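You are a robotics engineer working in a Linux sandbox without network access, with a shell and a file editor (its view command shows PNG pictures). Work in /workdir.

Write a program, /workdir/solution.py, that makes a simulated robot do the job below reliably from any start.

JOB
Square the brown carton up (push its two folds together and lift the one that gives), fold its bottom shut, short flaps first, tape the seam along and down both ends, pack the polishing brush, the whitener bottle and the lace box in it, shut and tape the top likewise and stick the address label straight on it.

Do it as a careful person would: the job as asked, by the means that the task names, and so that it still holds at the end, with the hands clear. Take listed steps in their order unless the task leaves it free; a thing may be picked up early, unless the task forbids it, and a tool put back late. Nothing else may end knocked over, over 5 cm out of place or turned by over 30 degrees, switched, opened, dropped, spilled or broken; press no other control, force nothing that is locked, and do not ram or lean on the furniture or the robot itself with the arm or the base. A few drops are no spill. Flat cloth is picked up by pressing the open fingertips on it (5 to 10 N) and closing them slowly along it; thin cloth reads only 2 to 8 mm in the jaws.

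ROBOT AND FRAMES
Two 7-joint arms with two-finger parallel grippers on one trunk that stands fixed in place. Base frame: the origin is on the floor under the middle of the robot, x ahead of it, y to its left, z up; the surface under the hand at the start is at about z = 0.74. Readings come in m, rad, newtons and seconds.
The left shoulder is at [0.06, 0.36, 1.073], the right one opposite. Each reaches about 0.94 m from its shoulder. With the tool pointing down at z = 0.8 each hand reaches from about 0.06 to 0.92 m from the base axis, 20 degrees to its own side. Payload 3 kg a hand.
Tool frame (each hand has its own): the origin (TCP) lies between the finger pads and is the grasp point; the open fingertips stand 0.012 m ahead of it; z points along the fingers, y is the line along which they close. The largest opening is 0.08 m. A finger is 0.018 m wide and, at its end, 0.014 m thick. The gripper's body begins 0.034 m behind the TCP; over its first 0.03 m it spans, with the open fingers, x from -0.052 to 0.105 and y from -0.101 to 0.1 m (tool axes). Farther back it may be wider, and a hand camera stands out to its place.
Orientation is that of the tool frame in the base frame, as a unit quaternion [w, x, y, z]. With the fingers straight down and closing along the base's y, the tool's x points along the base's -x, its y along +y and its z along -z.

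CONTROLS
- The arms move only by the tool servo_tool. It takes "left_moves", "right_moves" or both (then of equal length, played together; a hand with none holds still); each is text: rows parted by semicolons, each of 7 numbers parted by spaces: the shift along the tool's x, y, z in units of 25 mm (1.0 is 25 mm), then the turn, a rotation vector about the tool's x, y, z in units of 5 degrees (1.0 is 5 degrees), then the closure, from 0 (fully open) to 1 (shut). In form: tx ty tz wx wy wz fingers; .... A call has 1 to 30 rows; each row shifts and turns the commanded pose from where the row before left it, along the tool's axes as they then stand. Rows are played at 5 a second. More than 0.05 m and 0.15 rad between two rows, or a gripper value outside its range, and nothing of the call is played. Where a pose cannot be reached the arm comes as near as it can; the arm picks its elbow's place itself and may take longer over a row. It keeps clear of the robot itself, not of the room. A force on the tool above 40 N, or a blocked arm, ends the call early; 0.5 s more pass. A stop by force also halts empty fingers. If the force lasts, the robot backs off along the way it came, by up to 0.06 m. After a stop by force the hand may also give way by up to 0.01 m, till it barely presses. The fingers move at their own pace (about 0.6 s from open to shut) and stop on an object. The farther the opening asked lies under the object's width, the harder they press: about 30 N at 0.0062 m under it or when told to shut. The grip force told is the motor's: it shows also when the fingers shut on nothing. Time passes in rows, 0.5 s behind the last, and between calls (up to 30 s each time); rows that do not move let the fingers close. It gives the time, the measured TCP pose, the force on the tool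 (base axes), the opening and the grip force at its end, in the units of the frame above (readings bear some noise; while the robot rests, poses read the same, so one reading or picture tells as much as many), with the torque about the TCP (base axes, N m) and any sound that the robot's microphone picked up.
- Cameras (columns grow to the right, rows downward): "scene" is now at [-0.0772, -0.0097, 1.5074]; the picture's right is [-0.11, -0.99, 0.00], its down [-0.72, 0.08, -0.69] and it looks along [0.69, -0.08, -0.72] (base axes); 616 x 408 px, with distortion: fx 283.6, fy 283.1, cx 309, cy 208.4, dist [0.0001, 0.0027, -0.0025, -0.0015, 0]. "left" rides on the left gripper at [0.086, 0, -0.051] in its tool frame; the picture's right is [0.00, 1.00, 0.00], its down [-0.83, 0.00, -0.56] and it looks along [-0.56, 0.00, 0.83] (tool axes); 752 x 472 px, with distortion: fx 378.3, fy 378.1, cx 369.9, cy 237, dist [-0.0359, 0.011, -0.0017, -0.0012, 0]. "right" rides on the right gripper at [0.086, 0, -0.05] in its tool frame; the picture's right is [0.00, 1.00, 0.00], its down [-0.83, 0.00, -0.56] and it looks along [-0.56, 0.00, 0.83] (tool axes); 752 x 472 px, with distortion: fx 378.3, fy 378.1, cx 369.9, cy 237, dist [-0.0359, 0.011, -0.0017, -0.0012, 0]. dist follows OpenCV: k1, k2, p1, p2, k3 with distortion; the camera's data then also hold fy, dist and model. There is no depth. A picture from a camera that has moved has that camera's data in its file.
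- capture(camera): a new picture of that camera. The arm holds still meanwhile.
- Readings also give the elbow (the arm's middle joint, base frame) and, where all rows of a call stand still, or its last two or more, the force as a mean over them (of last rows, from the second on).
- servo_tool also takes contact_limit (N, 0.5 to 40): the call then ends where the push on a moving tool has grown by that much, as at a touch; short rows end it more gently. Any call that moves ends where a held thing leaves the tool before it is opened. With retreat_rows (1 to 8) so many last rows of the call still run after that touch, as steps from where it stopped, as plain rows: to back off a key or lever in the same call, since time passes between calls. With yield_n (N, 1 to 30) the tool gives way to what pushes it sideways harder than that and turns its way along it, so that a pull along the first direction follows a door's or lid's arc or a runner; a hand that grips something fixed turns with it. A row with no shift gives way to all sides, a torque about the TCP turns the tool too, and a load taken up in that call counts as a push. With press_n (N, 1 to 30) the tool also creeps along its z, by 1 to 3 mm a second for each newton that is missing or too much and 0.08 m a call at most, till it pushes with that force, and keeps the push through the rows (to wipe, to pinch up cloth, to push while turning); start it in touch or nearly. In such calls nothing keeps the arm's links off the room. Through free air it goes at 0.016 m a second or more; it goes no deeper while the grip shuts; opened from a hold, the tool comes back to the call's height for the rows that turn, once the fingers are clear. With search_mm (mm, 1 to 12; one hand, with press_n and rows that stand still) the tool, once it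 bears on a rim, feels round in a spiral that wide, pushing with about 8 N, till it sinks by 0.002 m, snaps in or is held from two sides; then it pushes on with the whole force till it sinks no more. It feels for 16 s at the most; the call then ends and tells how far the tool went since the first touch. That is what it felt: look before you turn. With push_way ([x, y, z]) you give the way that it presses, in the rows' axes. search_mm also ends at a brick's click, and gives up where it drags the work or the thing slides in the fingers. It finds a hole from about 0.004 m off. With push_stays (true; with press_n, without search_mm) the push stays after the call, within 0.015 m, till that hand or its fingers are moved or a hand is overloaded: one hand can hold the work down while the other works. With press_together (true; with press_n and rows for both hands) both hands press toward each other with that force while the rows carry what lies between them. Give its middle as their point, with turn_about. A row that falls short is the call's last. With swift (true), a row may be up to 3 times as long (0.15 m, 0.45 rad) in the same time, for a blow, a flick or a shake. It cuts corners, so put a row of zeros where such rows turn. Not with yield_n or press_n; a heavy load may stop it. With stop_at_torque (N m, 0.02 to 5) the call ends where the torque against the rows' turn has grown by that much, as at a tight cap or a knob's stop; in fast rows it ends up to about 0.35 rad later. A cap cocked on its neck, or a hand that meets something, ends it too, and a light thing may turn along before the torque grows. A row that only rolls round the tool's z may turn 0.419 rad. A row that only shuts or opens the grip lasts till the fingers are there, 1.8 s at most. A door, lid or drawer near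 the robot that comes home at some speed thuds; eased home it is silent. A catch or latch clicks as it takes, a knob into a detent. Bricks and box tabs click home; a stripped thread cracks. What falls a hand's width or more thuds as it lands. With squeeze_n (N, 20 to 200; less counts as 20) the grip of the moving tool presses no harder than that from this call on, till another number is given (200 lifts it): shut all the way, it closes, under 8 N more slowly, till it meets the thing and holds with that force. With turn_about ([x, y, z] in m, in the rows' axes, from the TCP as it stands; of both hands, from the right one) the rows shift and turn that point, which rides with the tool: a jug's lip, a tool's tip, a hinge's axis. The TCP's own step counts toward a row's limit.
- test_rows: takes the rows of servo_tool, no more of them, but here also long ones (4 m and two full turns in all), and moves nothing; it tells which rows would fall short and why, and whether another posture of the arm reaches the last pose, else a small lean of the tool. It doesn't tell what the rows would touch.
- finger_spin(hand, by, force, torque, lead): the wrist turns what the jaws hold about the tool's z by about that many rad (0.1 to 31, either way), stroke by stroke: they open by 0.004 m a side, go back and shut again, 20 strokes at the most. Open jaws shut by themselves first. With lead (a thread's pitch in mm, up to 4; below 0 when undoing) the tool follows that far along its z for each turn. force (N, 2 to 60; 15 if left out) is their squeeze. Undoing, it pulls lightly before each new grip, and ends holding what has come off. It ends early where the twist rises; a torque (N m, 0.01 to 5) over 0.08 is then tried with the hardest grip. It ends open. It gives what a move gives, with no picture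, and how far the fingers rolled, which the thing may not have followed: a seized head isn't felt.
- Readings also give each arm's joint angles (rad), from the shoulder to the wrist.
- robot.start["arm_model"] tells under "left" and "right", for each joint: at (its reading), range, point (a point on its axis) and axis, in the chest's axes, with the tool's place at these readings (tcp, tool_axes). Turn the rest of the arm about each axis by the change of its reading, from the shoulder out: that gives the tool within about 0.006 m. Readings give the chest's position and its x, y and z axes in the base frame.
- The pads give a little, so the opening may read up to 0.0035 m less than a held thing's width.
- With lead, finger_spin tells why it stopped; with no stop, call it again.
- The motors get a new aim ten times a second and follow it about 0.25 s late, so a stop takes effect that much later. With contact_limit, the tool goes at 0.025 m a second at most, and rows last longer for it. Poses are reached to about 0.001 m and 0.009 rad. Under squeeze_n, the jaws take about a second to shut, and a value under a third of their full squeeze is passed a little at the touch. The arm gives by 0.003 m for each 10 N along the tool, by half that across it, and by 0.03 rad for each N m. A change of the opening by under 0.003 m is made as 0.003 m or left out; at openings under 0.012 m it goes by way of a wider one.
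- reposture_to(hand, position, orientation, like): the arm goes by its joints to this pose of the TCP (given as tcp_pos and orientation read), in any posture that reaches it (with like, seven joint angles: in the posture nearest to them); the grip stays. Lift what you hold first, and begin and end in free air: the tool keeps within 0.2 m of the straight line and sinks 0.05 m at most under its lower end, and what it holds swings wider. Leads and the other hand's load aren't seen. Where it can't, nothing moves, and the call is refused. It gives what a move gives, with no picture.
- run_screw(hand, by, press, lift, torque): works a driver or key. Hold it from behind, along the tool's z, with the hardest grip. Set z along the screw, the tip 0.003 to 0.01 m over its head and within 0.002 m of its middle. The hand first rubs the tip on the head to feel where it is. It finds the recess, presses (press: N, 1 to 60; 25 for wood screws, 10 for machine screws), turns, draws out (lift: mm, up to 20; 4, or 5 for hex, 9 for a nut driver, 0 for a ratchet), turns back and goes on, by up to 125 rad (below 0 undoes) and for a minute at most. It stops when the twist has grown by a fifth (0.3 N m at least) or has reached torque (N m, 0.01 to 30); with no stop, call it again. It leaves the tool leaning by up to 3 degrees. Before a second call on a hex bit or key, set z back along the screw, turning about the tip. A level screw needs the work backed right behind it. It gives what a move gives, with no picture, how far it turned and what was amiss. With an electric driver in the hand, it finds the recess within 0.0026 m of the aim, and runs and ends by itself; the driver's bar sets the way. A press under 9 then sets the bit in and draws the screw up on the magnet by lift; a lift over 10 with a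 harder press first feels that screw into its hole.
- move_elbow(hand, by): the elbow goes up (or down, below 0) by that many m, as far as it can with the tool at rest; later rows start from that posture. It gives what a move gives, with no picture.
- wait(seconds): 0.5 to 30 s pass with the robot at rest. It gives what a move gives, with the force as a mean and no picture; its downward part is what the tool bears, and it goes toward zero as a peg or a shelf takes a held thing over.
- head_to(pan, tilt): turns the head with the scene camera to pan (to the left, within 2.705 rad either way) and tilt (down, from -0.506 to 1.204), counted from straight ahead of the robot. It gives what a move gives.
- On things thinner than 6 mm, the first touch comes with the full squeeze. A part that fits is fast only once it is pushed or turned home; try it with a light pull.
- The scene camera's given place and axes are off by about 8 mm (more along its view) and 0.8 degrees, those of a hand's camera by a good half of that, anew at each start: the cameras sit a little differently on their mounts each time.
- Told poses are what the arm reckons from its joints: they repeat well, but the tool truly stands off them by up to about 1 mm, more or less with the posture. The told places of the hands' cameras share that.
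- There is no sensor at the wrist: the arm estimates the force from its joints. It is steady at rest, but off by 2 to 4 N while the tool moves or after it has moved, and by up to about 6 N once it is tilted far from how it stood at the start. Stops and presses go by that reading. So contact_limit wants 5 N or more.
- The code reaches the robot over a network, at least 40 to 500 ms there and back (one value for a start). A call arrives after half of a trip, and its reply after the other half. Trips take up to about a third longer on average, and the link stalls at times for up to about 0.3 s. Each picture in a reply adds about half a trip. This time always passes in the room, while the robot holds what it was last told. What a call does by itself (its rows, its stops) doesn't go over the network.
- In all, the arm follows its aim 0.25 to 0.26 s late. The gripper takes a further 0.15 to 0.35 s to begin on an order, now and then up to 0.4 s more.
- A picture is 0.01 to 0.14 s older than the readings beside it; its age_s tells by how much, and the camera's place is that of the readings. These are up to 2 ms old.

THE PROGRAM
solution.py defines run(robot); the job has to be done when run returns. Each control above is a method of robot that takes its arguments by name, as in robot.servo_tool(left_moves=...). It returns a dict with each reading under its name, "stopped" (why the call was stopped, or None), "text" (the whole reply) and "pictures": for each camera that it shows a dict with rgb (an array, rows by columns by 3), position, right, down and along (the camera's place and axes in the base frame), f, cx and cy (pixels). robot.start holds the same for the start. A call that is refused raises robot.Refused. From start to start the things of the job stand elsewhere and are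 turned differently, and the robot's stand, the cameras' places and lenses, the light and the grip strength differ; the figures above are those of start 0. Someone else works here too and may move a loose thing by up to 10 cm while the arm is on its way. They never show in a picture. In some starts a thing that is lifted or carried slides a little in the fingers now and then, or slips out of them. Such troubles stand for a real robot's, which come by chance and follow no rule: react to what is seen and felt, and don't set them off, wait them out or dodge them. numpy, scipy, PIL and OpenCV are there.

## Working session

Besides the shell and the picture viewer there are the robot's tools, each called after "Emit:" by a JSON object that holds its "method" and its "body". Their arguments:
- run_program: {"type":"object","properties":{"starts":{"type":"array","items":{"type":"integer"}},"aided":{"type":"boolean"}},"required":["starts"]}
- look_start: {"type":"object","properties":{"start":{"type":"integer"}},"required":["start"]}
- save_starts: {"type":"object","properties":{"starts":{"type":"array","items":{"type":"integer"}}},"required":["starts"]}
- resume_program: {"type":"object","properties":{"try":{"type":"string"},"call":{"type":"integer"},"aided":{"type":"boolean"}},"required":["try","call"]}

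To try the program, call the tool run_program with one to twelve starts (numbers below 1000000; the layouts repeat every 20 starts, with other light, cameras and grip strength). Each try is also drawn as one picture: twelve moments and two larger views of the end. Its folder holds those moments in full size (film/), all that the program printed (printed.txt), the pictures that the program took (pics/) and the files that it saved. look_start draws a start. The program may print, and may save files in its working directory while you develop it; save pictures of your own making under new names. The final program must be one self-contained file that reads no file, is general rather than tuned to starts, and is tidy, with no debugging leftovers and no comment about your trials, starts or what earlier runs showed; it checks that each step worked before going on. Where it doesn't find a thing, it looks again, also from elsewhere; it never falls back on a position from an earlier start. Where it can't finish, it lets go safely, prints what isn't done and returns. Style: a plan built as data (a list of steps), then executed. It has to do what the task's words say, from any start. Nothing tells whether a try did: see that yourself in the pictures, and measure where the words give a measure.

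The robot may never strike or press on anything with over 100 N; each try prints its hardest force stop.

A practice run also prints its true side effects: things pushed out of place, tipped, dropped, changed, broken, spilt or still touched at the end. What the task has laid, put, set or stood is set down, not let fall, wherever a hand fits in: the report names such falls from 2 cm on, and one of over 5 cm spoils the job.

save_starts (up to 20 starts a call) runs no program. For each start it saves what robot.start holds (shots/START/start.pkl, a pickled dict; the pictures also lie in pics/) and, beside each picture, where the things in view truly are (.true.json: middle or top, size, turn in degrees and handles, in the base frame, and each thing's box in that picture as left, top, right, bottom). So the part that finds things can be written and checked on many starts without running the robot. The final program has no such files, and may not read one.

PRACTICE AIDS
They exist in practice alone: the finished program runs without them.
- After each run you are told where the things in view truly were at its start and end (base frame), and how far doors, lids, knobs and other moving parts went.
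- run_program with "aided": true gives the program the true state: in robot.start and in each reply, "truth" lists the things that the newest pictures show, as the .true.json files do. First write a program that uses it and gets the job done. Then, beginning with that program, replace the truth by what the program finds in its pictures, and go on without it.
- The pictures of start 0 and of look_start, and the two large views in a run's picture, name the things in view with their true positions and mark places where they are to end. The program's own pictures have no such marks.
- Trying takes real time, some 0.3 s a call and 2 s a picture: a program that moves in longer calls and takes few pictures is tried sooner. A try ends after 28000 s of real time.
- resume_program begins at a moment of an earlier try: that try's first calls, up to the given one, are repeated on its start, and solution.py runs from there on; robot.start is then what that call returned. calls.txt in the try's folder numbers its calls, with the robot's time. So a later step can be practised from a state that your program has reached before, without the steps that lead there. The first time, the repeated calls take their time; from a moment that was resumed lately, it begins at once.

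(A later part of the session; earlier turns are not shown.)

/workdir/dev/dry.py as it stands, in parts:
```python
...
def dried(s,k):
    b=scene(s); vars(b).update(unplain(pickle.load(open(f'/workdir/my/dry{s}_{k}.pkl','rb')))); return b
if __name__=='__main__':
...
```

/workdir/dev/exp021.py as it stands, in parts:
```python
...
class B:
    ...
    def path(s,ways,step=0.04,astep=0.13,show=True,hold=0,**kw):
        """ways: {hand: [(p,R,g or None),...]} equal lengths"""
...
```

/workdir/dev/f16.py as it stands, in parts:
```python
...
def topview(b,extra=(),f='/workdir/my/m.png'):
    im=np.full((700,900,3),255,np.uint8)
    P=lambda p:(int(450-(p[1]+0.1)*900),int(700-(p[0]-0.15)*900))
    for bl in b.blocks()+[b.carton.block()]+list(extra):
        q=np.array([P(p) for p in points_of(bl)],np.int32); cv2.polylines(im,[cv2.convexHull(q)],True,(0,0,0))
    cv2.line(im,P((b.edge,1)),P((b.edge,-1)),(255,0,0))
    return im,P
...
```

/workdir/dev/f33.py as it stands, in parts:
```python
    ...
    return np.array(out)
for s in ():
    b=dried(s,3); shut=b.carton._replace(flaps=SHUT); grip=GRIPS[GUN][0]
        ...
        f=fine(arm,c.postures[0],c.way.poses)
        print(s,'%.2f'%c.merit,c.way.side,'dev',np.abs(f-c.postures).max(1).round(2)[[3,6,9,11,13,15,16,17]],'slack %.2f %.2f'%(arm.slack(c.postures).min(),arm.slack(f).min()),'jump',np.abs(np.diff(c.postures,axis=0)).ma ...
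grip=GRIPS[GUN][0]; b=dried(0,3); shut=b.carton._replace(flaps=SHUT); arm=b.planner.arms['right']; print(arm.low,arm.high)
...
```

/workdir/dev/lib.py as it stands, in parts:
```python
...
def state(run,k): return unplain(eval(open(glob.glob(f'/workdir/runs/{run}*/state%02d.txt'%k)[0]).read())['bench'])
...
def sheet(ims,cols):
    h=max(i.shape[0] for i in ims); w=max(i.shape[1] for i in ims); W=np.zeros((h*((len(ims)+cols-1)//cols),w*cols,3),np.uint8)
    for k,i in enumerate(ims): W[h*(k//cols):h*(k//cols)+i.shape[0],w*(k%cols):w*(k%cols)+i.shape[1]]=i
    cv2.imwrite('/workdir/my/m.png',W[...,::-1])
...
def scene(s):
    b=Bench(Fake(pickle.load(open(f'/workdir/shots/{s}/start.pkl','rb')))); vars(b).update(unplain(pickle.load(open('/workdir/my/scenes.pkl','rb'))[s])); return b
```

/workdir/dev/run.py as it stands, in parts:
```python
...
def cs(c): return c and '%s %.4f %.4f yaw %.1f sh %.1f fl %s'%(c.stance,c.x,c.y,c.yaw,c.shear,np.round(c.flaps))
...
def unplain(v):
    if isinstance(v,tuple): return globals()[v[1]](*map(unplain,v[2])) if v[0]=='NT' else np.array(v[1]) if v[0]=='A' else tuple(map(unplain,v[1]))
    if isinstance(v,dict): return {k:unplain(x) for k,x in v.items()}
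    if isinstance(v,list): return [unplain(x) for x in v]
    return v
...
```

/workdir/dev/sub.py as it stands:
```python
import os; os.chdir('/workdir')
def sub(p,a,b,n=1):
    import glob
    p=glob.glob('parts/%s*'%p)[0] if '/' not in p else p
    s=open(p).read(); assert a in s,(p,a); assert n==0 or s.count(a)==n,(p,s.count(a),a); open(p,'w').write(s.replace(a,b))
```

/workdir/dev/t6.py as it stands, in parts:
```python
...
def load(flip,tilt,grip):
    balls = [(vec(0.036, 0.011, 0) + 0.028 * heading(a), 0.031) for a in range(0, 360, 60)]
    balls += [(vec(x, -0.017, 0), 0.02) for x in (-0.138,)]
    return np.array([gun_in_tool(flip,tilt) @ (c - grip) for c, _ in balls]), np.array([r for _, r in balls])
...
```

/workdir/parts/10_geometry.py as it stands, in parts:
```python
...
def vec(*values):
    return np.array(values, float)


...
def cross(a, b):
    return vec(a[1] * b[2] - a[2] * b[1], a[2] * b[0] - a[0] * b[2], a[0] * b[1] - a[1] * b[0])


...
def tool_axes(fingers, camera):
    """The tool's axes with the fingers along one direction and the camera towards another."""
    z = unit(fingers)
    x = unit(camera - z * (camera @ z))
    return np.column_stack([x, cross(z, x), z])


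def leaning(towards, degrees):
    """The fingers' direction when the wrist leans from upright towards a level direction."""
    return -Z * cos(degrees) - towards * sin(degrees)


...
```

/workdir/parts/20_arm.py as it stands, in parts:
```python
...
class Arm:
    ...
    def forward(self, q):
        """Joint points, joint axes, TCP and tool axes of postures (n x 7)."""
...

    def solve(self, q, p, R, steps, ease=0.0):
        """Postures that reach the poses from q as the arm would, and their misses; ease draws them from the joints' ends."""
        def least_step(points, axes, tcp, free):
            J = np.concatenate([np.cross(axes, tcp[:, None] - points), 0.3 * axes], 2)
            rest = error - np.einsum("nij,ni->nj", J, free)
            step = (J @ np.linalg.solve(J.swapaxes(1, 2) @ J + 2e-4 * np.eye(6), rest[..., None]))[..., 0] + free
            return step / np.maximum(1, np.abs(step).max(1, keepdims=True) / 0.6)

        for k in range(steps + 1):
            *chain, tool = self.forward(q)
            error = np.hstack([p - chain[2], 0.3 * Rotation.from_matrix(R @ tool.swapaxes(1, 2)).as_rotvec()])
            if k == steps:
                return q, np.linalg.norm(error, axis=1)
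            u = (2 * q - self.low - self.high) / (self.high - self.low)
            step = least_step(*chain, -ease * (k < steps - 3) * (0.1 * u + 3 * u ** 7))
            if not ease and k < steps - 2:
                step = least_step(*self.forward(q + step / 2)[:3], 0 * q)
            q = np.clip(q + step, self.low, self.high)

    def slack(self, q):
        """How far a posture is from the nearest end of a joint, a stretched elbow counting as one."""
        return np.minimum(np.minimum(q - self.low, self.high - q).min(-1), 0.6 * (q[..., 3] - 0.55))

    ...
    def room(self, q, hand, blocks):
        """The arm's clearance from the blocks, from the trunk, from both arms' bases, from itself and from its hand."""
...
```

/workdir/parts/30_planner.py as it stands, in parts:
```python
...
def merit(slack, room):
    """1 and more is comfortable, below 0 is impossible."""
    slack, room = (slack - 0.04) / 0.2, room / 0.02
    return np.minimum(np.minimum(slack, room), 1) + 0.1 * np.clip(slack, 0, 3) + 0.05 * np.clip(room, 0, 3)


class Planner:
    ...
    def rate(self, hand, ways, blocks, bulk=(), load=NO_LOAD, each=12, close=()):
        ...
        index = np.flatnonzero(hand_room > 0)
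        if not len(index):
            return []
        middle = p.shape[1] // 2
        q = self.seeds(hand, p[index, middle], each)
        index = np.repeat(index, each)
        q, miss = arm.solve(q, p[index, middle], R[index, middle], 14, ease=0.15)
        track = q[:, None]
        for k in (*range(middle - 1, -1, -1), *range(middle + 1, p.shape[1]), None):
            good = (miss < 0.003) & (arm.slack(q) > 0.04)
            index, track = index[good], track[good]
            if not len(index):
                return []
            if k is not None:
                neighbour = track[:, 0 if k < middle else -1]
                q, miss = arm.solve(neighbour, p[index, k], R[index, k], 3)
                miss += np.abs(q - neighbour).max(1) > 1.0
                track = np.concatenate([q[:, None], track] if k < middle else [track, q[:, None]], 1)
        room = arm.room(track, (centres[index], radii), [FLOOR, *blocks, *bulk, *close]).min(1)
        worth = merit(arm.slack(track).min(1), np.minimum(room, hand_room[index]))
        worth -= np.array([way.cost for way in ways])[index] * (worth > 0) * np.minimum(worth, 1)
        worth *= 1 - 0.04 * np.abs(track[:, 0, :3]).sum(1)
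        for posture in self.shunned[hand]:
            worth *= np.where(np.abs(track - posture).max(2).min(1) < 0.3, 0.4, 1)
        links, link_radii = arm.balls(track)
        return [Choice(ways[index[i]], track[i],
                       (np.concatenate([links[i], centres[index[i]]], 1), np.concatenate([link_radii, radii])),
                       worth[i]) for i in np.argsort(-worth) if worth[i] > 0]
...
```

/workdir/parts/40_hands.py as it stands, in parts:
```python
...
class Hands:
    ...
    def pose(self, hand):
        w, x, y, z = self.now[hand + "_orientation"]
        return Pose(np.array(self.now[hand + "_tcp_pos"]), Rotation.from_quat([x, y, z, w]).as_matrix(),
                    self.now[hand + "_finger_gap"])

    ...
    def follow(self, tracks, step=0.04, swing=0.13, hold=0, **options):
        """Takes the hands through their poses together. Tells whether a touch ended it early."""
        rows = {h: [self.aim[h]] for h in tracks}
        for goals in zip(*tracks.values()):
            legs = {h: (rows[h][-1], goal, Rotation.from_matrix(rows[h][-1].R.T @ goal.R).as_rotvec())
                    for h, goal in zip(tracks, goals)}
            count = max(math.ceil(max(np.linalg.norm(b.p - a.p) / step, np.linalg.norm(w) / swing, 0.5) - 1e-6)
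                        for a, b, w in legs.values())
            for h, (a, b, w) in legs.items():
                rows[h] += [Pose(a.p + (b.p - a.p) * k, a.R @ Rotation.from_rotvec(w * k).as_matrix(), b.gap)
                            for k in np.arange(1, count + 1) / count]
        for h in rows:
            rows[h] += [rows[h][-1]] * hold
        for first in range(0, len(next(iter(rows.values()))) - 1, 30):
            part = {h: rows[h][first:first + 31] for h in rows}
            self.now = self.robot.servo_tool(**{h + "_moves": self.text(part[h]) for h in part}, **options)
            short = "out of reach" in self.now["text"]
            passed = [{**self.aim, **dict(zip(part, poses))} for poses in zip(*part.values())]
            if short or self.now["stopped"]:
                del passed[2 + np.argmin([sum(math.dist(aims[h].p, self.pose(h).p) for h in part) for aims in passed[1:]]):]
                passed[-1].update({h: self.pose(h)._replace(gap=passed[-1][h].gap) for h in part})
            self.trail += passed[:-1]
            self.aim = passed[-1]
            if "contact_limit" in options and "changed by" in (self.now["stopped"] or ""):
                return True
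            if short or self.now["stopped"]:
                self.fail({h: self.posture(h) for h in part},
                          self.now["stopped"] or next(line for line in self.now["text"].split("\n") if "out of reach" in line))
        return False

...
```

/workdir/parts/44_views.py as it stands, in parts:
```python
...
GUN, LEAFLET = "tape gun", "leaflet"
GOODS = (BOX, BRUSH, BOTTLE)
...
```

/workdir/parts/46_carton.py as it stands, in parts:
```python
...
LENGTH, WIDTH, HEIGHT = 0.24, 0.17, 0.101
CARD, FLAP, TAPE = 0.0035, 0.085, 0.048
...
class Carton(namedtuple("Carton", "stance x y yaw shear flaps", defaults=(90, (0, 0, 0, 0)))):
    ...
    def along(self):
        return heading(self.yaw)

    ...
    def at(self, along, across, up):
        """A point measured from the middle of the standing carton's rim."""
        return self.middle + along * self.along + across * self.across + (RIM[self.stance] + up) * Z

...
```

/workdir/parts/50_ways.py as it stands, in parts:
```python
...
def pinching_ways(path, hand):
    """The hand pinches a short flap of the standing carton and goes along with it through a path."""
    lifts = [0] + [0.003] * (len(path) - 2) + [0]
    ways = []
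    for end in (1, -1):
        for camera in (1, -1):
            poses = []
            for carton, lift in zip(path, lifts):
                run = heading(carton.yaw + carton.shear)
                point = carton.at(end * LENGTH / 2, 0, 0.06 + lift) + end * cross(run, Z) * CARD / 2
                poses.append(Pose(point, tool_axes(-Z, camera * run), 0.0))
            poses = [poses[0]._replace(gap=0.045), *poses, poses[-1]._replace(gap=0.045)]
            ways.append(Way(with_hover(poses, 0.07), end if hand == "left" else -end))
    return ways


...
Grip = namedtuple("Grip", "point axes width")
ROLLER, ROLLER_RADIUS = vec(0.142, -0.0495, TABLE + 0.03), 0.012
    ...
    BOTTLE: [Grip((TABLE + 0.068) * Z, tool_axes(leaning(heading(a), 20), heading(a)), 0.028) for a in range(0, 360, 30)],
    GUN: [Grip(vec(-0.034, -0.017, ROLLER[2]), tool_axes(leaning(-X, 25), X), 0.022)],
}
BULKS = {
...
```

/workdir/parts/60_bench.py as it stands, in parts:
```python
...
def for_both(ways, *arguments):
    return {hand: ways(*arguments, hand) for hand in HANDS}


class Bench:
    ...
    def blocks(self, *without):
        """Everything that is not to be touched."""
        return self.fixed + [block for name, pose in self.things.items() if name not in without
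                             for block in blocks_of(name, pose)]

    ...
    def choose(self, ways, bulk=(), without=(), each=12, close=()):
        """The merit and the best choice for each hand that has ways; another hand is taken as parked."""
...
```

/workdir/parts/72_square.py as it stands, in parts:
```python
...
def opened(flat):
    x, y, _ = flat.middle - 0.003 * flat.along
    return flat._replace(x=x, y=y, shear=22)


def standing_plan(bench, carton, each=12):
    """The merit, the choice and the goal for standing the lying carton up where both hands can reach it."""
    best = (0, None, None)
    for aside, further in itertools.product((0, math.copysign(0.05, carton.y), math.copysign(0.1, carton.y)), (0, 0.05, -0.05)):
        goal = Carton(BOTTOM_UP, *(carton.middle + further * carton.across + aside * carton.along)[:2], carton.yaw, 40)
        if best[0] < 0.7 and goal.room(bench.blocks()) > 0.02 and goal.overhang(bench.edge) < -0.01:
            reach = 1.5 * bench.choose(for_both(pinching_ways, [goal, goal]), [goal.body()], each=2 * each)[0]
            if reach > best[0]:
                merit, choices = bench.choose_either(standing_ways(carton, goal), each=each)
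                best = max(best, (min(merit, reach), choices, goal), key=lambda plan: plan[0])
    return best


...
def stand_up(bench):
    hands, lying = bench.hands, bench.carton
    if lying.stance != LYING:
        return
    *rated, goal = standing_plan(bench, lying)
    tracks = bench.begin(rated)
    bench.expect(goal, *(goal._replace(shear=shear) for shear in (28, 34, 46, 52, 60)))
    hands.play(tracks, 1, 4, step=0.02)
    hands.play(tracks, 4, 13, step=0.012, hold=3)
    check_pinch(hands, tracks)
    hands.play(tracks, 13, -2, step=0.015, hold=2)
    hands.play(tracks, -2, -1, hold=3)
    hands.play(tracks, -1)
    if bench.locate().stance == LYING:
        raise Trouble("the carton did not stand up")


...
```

```bash
cd /workdir && python3 - <<'EOF'
exec(open('dev/sub.py').read())
sub('20','''        def least_step(points, axes, tcp, free):
            J = np.concatenate([np.cross(axes, tcp[:, None] - points), 0.3 * axes], 2)
            rest''','''        def least_step(J, free):
            rest''')
sub('20','''            *chain, tool = self.forward(q)
            error = np.hstack([p - chain[2], 0.3''','''            J, tcp, tool = self.jacobian(q)
            error = np.hstack([p - tcp, 0.3''')
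sub('20','least_step(*chain, -ease','least_step(J, -ease')
sub('20','least_step(*self.forward(q + step / 2)[:3], 0 * q)','least_step(self.jacobian(q + step / 2)[0], 0 * q)')
sub('20','''    def solve(self, q,''','''    def jacobian(self, q):
        """How each joint shifts and turns the tool, and the tool's pose."""
        points, axes, tcp, tool = self.forward(q)
        return np.concatenate([np.cross(axes, tcp[:, None] - points), 0.3 * axes], 2), tcp, tool

    def agility(self, q):
        """How far postures are from one in which the tool cannot move in some direction."""
        J = self.jacobian(q.reshape(-1, 7))[0]
        return np.sqrt(np.abs(np.linalg.eigvalsh(J.swapaxes(1, 2) @ J)[:, 0])).reshape(q.shape[:-1])

    def solve(self, q,''')
sub('30','''        for k in (*range(middle - 1, -1, -1), *range(middle + 1, p.shape[1]), None):''','''        for k in (*range(middle - 1, -1, -1), *range(1, p.shape[1]), None):''')
sub('30','''                neighbour = track[:, 0 if k < middle else -1]
                q, miss = arm.solve(neighbour, p[index, k], R[index, k], 3)
                miss += np.abs(q - neighbour).max(1) > 1.0
                track = np.concatenate([q[:, None], track] if k < middle else [track, q[:, None]], 1)
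''','''                q, miss = arm.solve(track[:, -1], p[index, k], R[index, k], 3)
                miss += np.abs(q - track[:, -1]).max(1) > 1.0
                track = np.concatenate([track, q[:, None]], 1)
        track = track[:, middle:]
''')
sub('30','''        worth = merit(arm.slack(track).min(1), np.minimum''','''        worth = merit(np.minimum(arm.slack(track), 5 * arm.agility(track)).min(1), np.minimum''')
EOF
sed -i 's/for s in ():/for s in (0,6,15,5,1,3):/; /^grip=GRIPS/,$d' dev/f33.py; sed -i "s/,c.postures\[9\].round(1))/,'ag %.3f'%arm.agility(c.postures).min(),c.postures[9].round(1))/" dev/f33.py;  python3 dev/f33.py
```

```text
0 0.46 -1 dev [0.   0.02 0.01 0.02 0.02 0.03 0.03 0.04] slack 0.15 0.15 jump 0.58 ag 0.059 [ 1.6 -1.2 -1.2  2.8 -2.4  0.8  0.9]
0 0.40 -1 dev [0.   0.   0.01 0.02 0.02 0.02 0.02 0.04] slack 0.13 0.13 jump 0.53 ag 0.074 [-1.5  1.3  1.9  2.8 -2.4  0.9  0.8]
0 0.34 -1 dev [0.   0.04 0.   0.01 0.01 0.01 0.01 0.03] slack 0.11 0.11 jump 0.67 ag 0.060 [-1.5  1.3  1.9  2.8 -2.4  0.8  0.9]
0 0.16 -1 dev [0.   0.03 0.   0.01 0.   0.   0.   0.03] slack 0.07 0.07 jump 0.64 ag 0.069 [ 1.6 -1.3 -1.2  2.8 -2.4  0.8  0.8]
6 0.27 -1 dev [0.   0.03 0.01 0.01 0.01 0.01 0.01 0.03] slack 0.09 0.09 jump 0.58 ag 0.061 [ 1.8 -1.3 -1.3  2.7 -2.4  0.8  0.8]
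15 0.87 1 dev [0.   0.   0.11 0.1  0.12 0.12 0.12 0.09] slack 0.33 0.23 jump 0.63 ag 0.051 [ 1.1 -0.6 -1.2  2.4  0.4  1.7 -2.8]
15 0.84 1 dev [0.   0.01 0.11 0.1  0.12 0.12 0.12 0.09] slack 0.25 0.18 jump 0.63 ag 0.051 [ 1.1 -0.6 -1.2  2.4  0.4  1.7 -2.8]
15 0.68 1 dev [0.   0.   0.05 0.04 0.06 0.06 0.06 0.02] slack 0.20 0.20 jump 0.6 ag 0.054 [ 1.  -0.5 -1.2  2.4  0.5  1.7 -2.9]
15 0.68 1 dev [0.   0.   0.01 0.01 0.01 0.02 0.02 0.03] slack 0.38 0.37 jump 0.56 ag 0.075 [-2.   0.7  1.9  2.4  0.4  1.6 -2.7]
15 0.32 1 dev [0.   0.01 0.   0.01 0.01 0.01 0.01 0.02] slack 0.30 0.30 jump 0.6 ag 0.064 [-2.   0.8  1.9  2.4  0.3  1.6 -2.7]
5 0.48 1 dev [0.   0.   0.   0.01 0.01 0.01 0.01 0.03] slack 0.20 0.20 jump 0.61 ag 0.071 [ 1.1 -0.6 -1.3  2.4  0.5  1.6 -2.7]
5 0.12 1 dev [0.   0.   0.02 0.02 0.04 0.04 0.04 0.02] slack 0.05 0.08 jump 0.74 ag 0.058 [ 0.9 -0.3 -1.1  2.3  0.6  1.8 -3. ]
1 0.48 1 dev [0.   0.   0.01 0.01 0.01 0.01 0.01 0.02] slack 0.16 0.16 jump 0.52 ag 0.076 [ 1.3 -0.9 -1.4  2.3  0.2  1.6 -2.5]
1 0.39 1 dev [0.   0.   0.01 0.01 0.01 0.01 0.01 0.02] slack 0.26 0.27 jump 0.51 ag 0.076 [-1.8  1.1  1.8  2.3  0.1  1.5 -2.4]
3 1.14 1 dev [0.   0.01 0.   0.   0.   0.   0.   0.01] slack 0.42 0.41 jump 0.54 ag 0.084 [-2.1  0.9  1.9  2.4  0.2  1.7 -2.6]
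3 1.04 1 dev [0.   0.   0.01 0.01 0.01 0.01 0.01 0.02] slack 0.40 0.39 jump 0.49 ag 0.101 [-2.1  0.9  1.9  2.4  0.2  1.7 -2.6]
3 0.94 1 dev [0.   0.   0.01 0.01 0.01 0.01 0.01 0.02] slack 0.43 0.43 jump 0.48 ag 0.101 [ 1.1 -0.9 -1.3  2.4  0.2  1.7 -2.6]
3 0.74 1 dev [0.   0.01 0.   0.   0.   0.   0.   0.02] slack 0.20 0.20 jump 0.53 ag 0.084 [ 1.1 -1.1 -1.3  2.5  0.1  1.7 -2.5]
3 0.63 1 dev [0.   0.   0.01 0.02 0.02 0.03 0.03 0.  ] slack 0.16 0.18 jump 0.61 ag 0.059 [ 0.8 -0.5 -1.1  2.4  0.4  1.8 -2.9]
```

```bash
cd /workdir && python3 - <<'EOF'
exec(open('dev/sub.py').read())
sub('30','5 * arm.agility','4 * arm.agility')
sub('50','''    GUN: [Grip(vec(-0.034, -0.017, ROLLER[2]), tool_axes(leaning(-X, 25), X), 0.022)],
''','''    GUN: [Grip(vec(x, -0.017, ROLLER[2]), tool_axes(leaning(-X, tilt), camera * X), 0.022)
          for x, tilt, camera in ((-0.034, 25, 1), (-0.032, 14, -1))],
''')
sub('50','''    lifts = [0] + [0.003] * (len(path) - 2) + [0]
''','''    lifts = [0] + [0.003] * (len(path) - 2) + [0]
    off_corner = np.interp(path[0].shear, (20, 50), (0.045, 0))
''')
sub('50','''point = carton.at(end * LENGTH / 2, 0, 0.06 + lift) + end * cross(run, Z) * CARD / 2''','''point = carton.at(end * LENGTH / 2, 0, 0.06 + lift) + end * (cross(run, Z) * CARD / 2 - run * off_corner)''')
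sub('50','''poses = [poses[0]._replace(gap=0.045), *poses, poses[-1]._replace(gap=0.045)]''','''poses = [poses[0]._replace(gap=0.04), *poses, poses[-1]._replace(gap=0.04)]''')
sub('72','[:2], carton.yaw, 40)','[:2], carton.yaw, 30)')
sub('72','for shear in (28, 34, 46, 52, 60)))','for shear in (18, 24, 36, 42, 50)))')
EOF
grep -n "FAILED\|^#=" runs/067_start22/log.txt | sed 's/real [0-9]* cpu [0-9]*//' | cut -c1-170 | sed -n '12,30p'; cat dev/f28.py
```

```text
218:#= 4 make_room t=509  bottom up 0.4919 -0.1221 yaw -129.5 sh 90.0 fl [87. 88. 89. 89.] | [0.429, -0.067, 0.876] -129.0/90 LBF=95 BBF=90 LW=88 FBF=90 RBF=94
237:#= 4 make_room t=550  bottom up 0.4907 -0.1593 yaw -159.3 sh 90.0 fl [85. 84. 88. 87.] | [0.467, -0.078, 0.876] -159.0/90 BBF=90 RBF=94 FBF=90 LBF=95
261:#= 4 turn_over t=610  upright 0.4869 -0.1599 yaw -158.8 sh 90.0 fl [ 1. -1.  0. -1.] | [0.455, -0.08, 0.792] 21.0/90 
274:#= 5 make_room t=642  upright 0.4624 -0.1594 yaw -131.2 sh 90.0 fl [ 1. -3. -0. -1.] | [0.397, -0.103, 0.792] 48.0/90 LW=88
312:#= 5 pack t=730  upright 0.4608 -0.1571 yaw -131.2 sh 90.1 fl [ 1. -3.  0. -1.] | [0.395, -0.101, 0.792] 48.0/90 LW=88
314:#= 6 make_room t=730  upright 0.4608 -0.1571 yaw -131.2 sh 90.1 fl [ 1. -3.  0. -1.] | [0.395, -0.101, 0.792] 48.0/90 LW=88
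316:FAILED 6 pack t=730 Trouble('there is no room to move the polishing brush aside') ['pack:2005', 'move_aside:1600']
318:#= 6 pack t=730  upright 0.4608 -0.1571 yaw -131.2 sh 90.1 fl [ 1. -3.  0. -1.] | [0.395, -0.101, 0.792] 48.0/90 LW=88
321:#= 6 make_room t=730  upright 0.4607 -0.1571 yaw -131.2 sh 90.1 fl [ 1. -3.  0. -1.] | [0.395, -0.101, 0.792] 48.0/90 LW=88
323:FAILED 6 pack t=730 Trouble('there is no room to move the polishing brush aside') ['pack:2005', 'move_aside:1600']
325:#= 6 pack t=730  upright 0.4607 -0.1571 yaw -131.2 sh 90.1 fl [ 1. -3.  0. -1.] | [0.395, -0.101, 0.792] 48.0/90 LW=88
328:#= 6 make_room t=730  upright 0.4609 -0.1570 yaw -131.2 sh 90.2 fl [ 1. -3.  0. -1.] | [0.395, -0.101, 0.792] 48.0/90 LW=88
330:FAILED 6 pack t=730 Trouble('there is no room to move the polishing brush aside') ['pack:2005', 'move_aside:1600']
332:#= 6 pack t=730  upright 0.4609 -0.1570 yaw -131.2 sh 90.2 fl [ 1. -3.  0. -1.] | [0.395, -0.101, 0.792] 48.0/90 LW=88
335:#= 6 make_room t=730  upright 0.4607 -0.1570 yaw -131.1 sh 90.2 fl [ 0. -3.  0. -1.] | [0.395, -0.101, 0.792] 48.0/90 LW=88
337:FAILED 6 pack t=730 Trouble('there is no room to move the polishing brush aside') ['pack:2005', 'move_aside:1600']
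339:#= 6 pack t=730  upright 0.4607 -0.1570 yaw -131.1 sh 90.2 fl [ 0. -3.  0. -1.] | [0.395, -0.101, 0.792] 48.0/90 LW=88
342:#= 6 make_room t=730  upright 0.4607 -0.1571 yaw -131.3 sh 90.2 fl [ 1. -3.  0. -0.] | [0.395, -0.101, 0.792] 48.0/90 LW=88
344:FAILED 6 pack t=730 Trouble('there is no room to move the polishing brush aside') ['pack:2005', 'move_aside:1600']
exec(open('/workdir/dev/lib.py').read())
exec(open('/workdir/dev/f16.py').read().split("if __name__")[0].split('\n',1)[1])
ims=[]
for s in map(int,sys.argv[1:]):
    b=scene(s); im,P=topview(b)
    for y in (0.36,-0.36): cv2.circle(im,P((0.16,y)),5,(0,0,255))
    cv2.putText(im,'%d edge %.2f '%(s,b.edge)+cs(b.carton)[:32],(10,30),0,1,(0,0,0),2); ims.append(cv2.resize(im,None,fx=.6,fy=.6,interpolation=cv2.INTER_AREA))
sheet(ims,3)
```

```bash
cd /workdir && cat dev/f16.py | head -20; cat > dev/f34.py <<'EOF'
exec(open('/workdir/dev/lib.py').read())
exec(open('/workdir/dev/f16.py').read().split("if __name__")[0].split('\n',1)[1])
ims=[]
for a in sys.argv[1:]:
    run,s,k=a.split(':'); b=scene(int(s)%20)
    if run=='dry': vars(b).update(unplain(pickle.load(open(f'/workdir/my/dry{s}_{k}.pkl','rb'))))
    elif run: vars(b).update(state(f'{run}_start{s}',int(k)))
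    im,P=topview(b)
    for y in (0.36,-0.36): cv2.circle(im,P((0.16,y)),5,(0,0,255))
    cv2.putText(im,'%s edge %.2f '%(a,b.edge)+cs(b.carton)[:32],(10,30),0,0.9,(0,0,0),2); ims.append(cv2.resize(im,None,fx=.5,fy=.5,interpolation=cv2.INTER_AREA))
sheet(ims,3)
EOF
python3 dev/f34.py 067:22:1 067:22:5 067:22:6 067:39:1 :12:0 :9:0
```

```text
exec(open('/workdir/dev/lib.py').read())
def bench_of(run,k,s):
    b=scene(s); vars(b).update(state(run,k)); return b
def topview(b,extra=(),f='/workdir/my/m.png'):
    im=np.full((700,900,3),255,np.uint8)
    P=lambda p:(int(450-(p[1]+0.1)*900),int(700-(p[0]-0.15)*900))
    for bl in b.blocks()+[b.carton.block()]+list(extra):
        q=np.array([P(p) for p in points_of(bl)],np.int32); cv2.polylines(im,[cv2.convexHull(q)],True,(0,0,0))
    cv2.line(im,P((b.edge,1)),P((b.edge,-1)),(255,0,0))
    return im,P
if __name__=='__main__':
    b=bench_of('050',13,5); print(b.things,cs(b.carton),b.edge)
    im,P=topview(b)
    for hand in HANDS:
        print(hand,b.choose({hand:stowing_ways(b.carton,BRUSH)},each=60)[0])
        for far in (0.03,0.045,0.06,0.08,0.11):
          row=[]
          for way in range(0,360,30):
            pose=b.things[BRUSH]; by=far*heading(pose[2]+way)
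            block,=blocks_of(BRUSH,pose); others=b.blocks(BRUSH)+[b.carton.block()]
```

View /workdir/my/m.png

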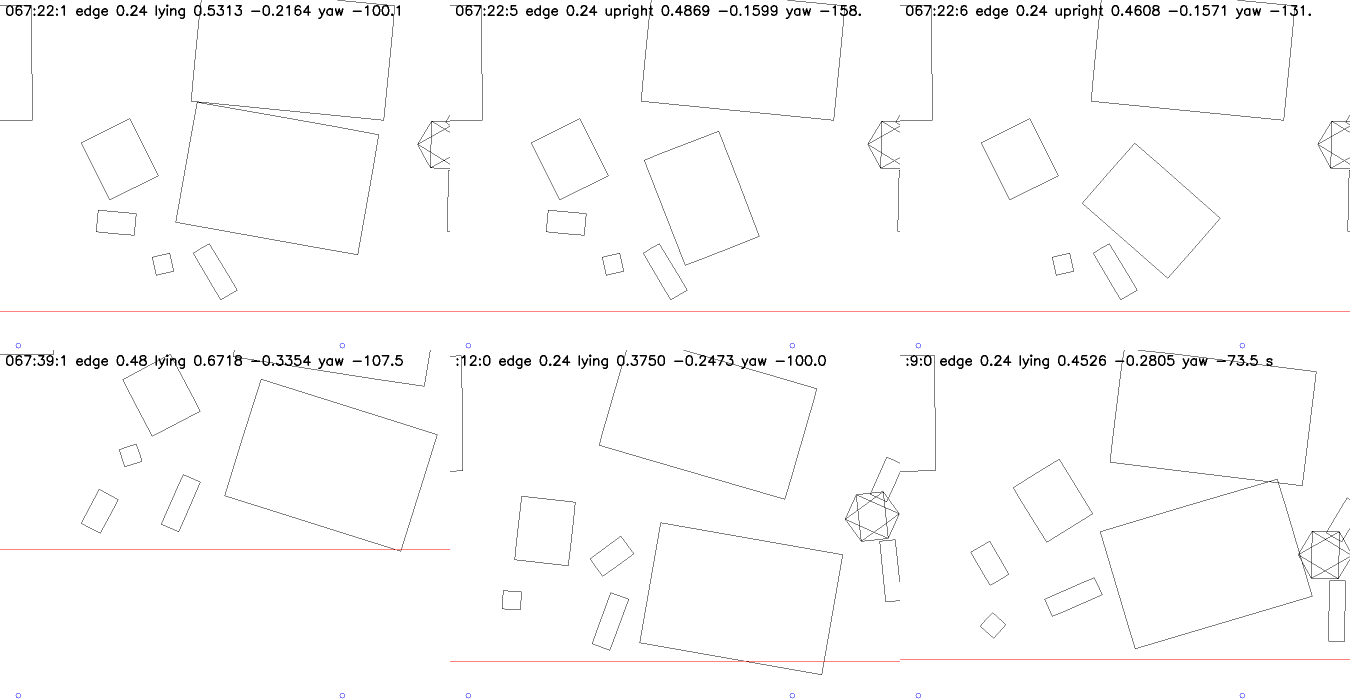

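```bash
cd /workdir && grep -n "FAILED\|^#=" runs/067_start39/log.txt | sed 's/real [0-9]* cpu [0-9]*//' | cut -c1-190; sed -n '18,70p' runs/067_start39/log.txt | cut -c1-170 | grep -v "reposture" | sed 's/servo_tool//' | head -30
```

```text
34:#= 0 survey t=62  lying 0.6718 -0.3354 yaw -107.5 sh 2.0 fl [-0.  0. -0. -0.] | [0.699, -0.254, 0.742] -109.0/0 
61:FAILED 1 slide_clear t=172 Trouble('there is no room to move the polishing brush aside') ['slide_clear:1677', 'move_aside:1600']
63:#= 1 slide_clear t=172  lying 0.6726 -0.3363 yaw -107.5 sh 2.0 fl [-0.  0.  0. -0.] | [0.699, -0.254, 0.742] -109.0/0 
67:FAILED 1 slide_clear t=204 Trouble('there is no room to move the polishing brush aside') ['slide_clear:1677', 'move_aside:1600']
69:#= 1 slide_clear t=204  lying 0.6732 -0.3335 yaw -107.6 sh 2.0 fl [-0.  0.  0. -0.] | [0.699, -0.254, 0.742] -109.0/0 
73:FAILED 1 slide_clear t=236 Trouble('there is no room to move the polishing brush aside') ['slide_clear:1677', 'move_aside:1600']
75:#= 1 slide_clear t=236  lying 0.6729 -0.3352 yaw -107.5 sh 2.0 fl [-0.  0.  0. -0.] | [0.699, -0.254, 0.742] -109.0/0 
79:FAILED 1 slide_clear t=268 Trouble('there is no room to move the polishing brush aside') ['slide_clear:1677', 'move_aside:1600']
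81:#= 1 slide_clear t=268  lying 0.6720 -0.3376 yaw -107.3 sh 2.0 fl [-0.  0.  0. -0.] | [0.699, -0.254, 0.742] -109.0/0 
85:FAILED 1 slide_clear t=300 Trouble('there is no room to move the polishing brush aside') ['slide_clear:1677', 'move_aside:1600']
87:#= 1 slide_clear t=300  lying 0.6715 -0.3389 yaw -107.5 sh 2.0 fl [-0.  0.  0. -0.] | [0.699, -0.254, 0.742] -109.0/0 
OTHER POSTURE [ 0.18 -0.01 -0.02  1.8  -0.03  1.5  -0.1 ] [0.253, -0.019, -0.096, 1.805, -0.035, 1.501, -0.098]
42.4  {'right_moves': 2} l p[0.42, 0.4003, 1.1998] F[-0.5, 0.3, -2.3] g80.1/0 r p[0.7307, -0.6958, 1.0325] F[-0.9, 2.5, 0.5] g80.1/0 []
42.4 capture {'camera': 'right'} [0.699, -0.254, 0.742] -109.0/0 
46.4  {'right_moves': 13} l p[0.4199, 0.4004, 1.1997] F[0.7, 0.3, -0.2] g80.1/0 r p[0.7762, -0.6965, 1.0324] F[0.2, -0.6, 1.3] g80.1/0 []
46.4 capture {'camera': 'right'} [0.699, -0.254, 0.742] -109.0/0 
49.6  {'right_moves': 9} l p[0.4199, 0.4002, 1.1998] F[-0.4, 0.5, 0.1] g80.1/0 r p[0.7841, -0.665, 1.033] F[0.9, -1.8, 0.7] g80.1/0 []
49.6 capture {'camera': 'right'} [0.699, -0.254, 0.742] -109.0/0 
62.0 capture {'camera': 'scene'} [0.699, -0.254, 0.742] -109.0/0 
#= 0 survey t=62 real 72 cpu 14 lying 0.6718 -0.3354 yaw -107.5 sh 2.0 fl [-0.  0. -0. -0.] | [0.699, -0.254, 0.742] -109.0/0 
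## 1 slide_clear
99.1  {'left_moves': 3} l p[0.5882, -0.0023, 0.8666] F[0.4, 0.9, -0.9] g0.0/13 r p[0.4198, -0.3998, 1.2001] F[-0.8, 0.0, 0.0] g80.1/0 []
99.1 capture {'camera': 'scene'} [0.699, -0.254, 0.742] -109.0/0 LW=2
101.5  {'left_moves': 3} l p[0.5876, -0.0024, 0.8068] F[-0.5, 0.4, 0.5] g0.0/13 r p[0.4198, -0.3999, 1.2001] F[-0.7, -0.3, 0.3] g80.1/0 []
102.9  {'left_moves': 3} l p[0.5875, -0.0021, 0.7943] F[1.0, 1.1, -0.2] g0.0/14 r p[0.4198, -0.3998, 1.2001] F[-0.8, -0.4, 0.2] g80.1/0 []
105.2  {'left_moves': 7} l p[0.5878, -0.0022, 0.7904] F[-2.2, 1.5, 6.9] g0.0/13 r p[0.4197, -0.3998, 1.2002] F[-0.6, -0.3, 0.2] g80.1/0 []
110.1  {'left_moves': 21} l p[0.6112, 0.0516, 0.7904] F[-0.8, -2.4, 8.4] g0.0/13 r p[0.4196, -0.3998, 1.2002] F[-0.2, -0.3, -0.2] g80.1/0 []
111.4  {'left_moves': 2} l p[0.6111, 0.0529, 0.8667] F[0.9, 0.8, -2.3] g0.0/13 r p[0.4202, -0.3998, 1.2] F[1.2, 0.2, -0.7] g80.1/0 []
OTHER POSTURE [ 0.23 -0.06 -0.03  2.12 -0.01  1.08  0.47] [0.29, -0.058, -0.082, 2.122, -0.017, 1.073, 0.475]
116.1 capture {'camera': 'scene'} [0.699, -0.254, 0.742] -109.0/0 
152.8  {'left_moves': 3} l p[0.6045, 0.0422, 0.8665] F[-0.9, -0.8, -1.4] g0.0/13 r p[0.4198, -0.3999, 1.2] F[-0.4, -0.6, 0.0] g80.1/0 []
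152.8 capture {'camera': 'scene'} [0.699, -0.254, 0.742] -109.0/0 LW=2
155.3  {'left_moves': 3} l p[0.6048, 0.0425, 0.8074] F[0.0, 0.5, 0.1] g0.0/13 r p[0.4196, -0.3999, 1.2001] F[-0.9, -0.5, 0.3] g80.1/0 []
156.7  {'left_moves': 3} l p[0.6047, 0.0422, 0.794] F[0.3, 1.1, -0.5] g0.0/13 r p[0.4197, -0.3999, 1.2] F[-0.8, -0.4, 0.2] g80.1/0 []
158.9  {'left_moves': 7} l p[0.6051, 0.0419, 0.7903] F[0.3, 1.9, 4.9] g0.0/14 r p[0.4196, -0.3999, 1.2001] F[-0.8, -0.4, 0.2] g80.1/0 []
165.7  {'left_moves': 30} l p[0.5522, 0.1095, 0.7904] F[0.1, -2.1, 7.7] g0.0/14 r p[0.4197, -0.4, 1.2] F[-0.8, 0.3, 0.1] g80.1/0 []
168.1  {'left_moves': 8} l p[0.5389, 0.1265, 0.7903] F[0.1, -0.9, 8.3] g0.0/13 r p[0.4196, -0.4, 1.2] F[-0.9, 0.7, -0.2] g80.1/0 []
169.3  {'left_moves': 2} l p[0.538, 0.1271, 0.8662] F[0.0, 0.6, -1.0] g0.0/14 r p[0.4201, -0.3998, 1.1998] F[0.0, 0.9, 0.1] g80.1/0 []
171.8 capture {'camera': 'scene'} [0.699, -0.254, 0.742] -109.0/0 
FAILED 1 slide_clear t=172 Trouble('there is no room to move the polishing brush aside') ['slide_clear:1677', 'move_aside:1600']
171.8 capture {'camera': 'scene'} [0.699, -0.254, 0.742] -109.0/0 
```

```bash
cd /workdir && cat > dev/f35.py <<'EOF'
exec(open('/workdir/dev/lib.py').read())
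b=scene(19); vars(b).update(state('067_start39',1)); print(b.edge,{k:v.round(2) for k,v in b.things.items()},[(x.centre.round(2),x.half.round(2)) for x in b.fixed[3:]])
for n in GOODS: del b.things[n]
c0=b.carton
for yaw in (-120,-107,-90,-75):
  print('yaw',yaw)
  for x in (0.585,0.61,0.64,0.67):
    row=[]
    for y in (-0.34,-0.28,-0.22,-0.16,-0.1):
        c=c0._replace(x=x,y=y,yaw=yaw)
        if c.room(b.blocks())<0.012: row.append('  room   '); continue
        if min(c.x - 0.1, c.x - c.along[0] * (LENGTH + WIDTH) / 2) < b.edge: row.append('  edge   '); continue
        row.append('%.2f/%.2f'%(b.choose(for_both(opening_ways,c),each=12)[0],standing_plan(b,opened(c),6)[0]))
    print(' ',x,*row)
EOF
python3 dev/f35.py
```

```text
0.48400000000000026 {'lace box': array([  0.57,   0.18, -28.08]), 'polishing brush': array([  0.59,  -0.  , -23.57]), 'whitener bottle': array([ 0.69,  0.11, 18.12]), 'address label': array([ 0.81,  0.03, 27.66]), 'tape gun': array([ 0.74, -0.68, -5.8 ])} [(array([ 1.01, -0.35,  0.86]), array([0.08, 0.22, 0.16])), (array([1.04, 0.5 , 0.86]), array([0.08, 0.22, 0.16]))]
yaw -120
  0.585 0.00/0.00 0.00/1.18 0.00/0.82   room      room   
  0.61 0.00/0.00 0.00/0.88 0.00/1.23   room      room   
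  0.64 0.00/0.00 0.00/0.00 0.00/1.13   room      room   
  0.67   room    0.00/0.00 0.00/0.00   room      room   
yaw -107
  0.585 1.22/1.08 1.20/1.10 1.08/1.18   room      room   
  0.61 0.95/1.10 1.13/1.15 0.00/1.11   room      room   
  0.64 0.00/0.00 0.00/1.16   room      room      room   
  0.67 0.00/0.00 0.00/0.91   room      room      room   
yaw -90
  0.585 1.20/0.45 1.22/1.12 1.22/1.04 1.22/1.16 1.21/1.19
  0.61 0.84/0.67 1.18/0.98 1.24/1.09   room      room   
  0.64 1.20/0.97 1.23/1.08   room      room      room   
  0.67 1.19/1.11 1.19/1.13   room      room      room   
yaw -75
  0.585 1.20/0.81 1.22/0.87 1.23/1.12 1.25/1.13 1.24/1.17
  0.61 1.20/0.92 1.22/0.88 1.23/0.96 1.25/1.13 1.26/1.19
  0.64 1.18/1.06 1.21/1.05 1.22/1.09 1.24/1.12   room   
  0.67   room    1.18/1.10 1.21/1.13   room      room   
```

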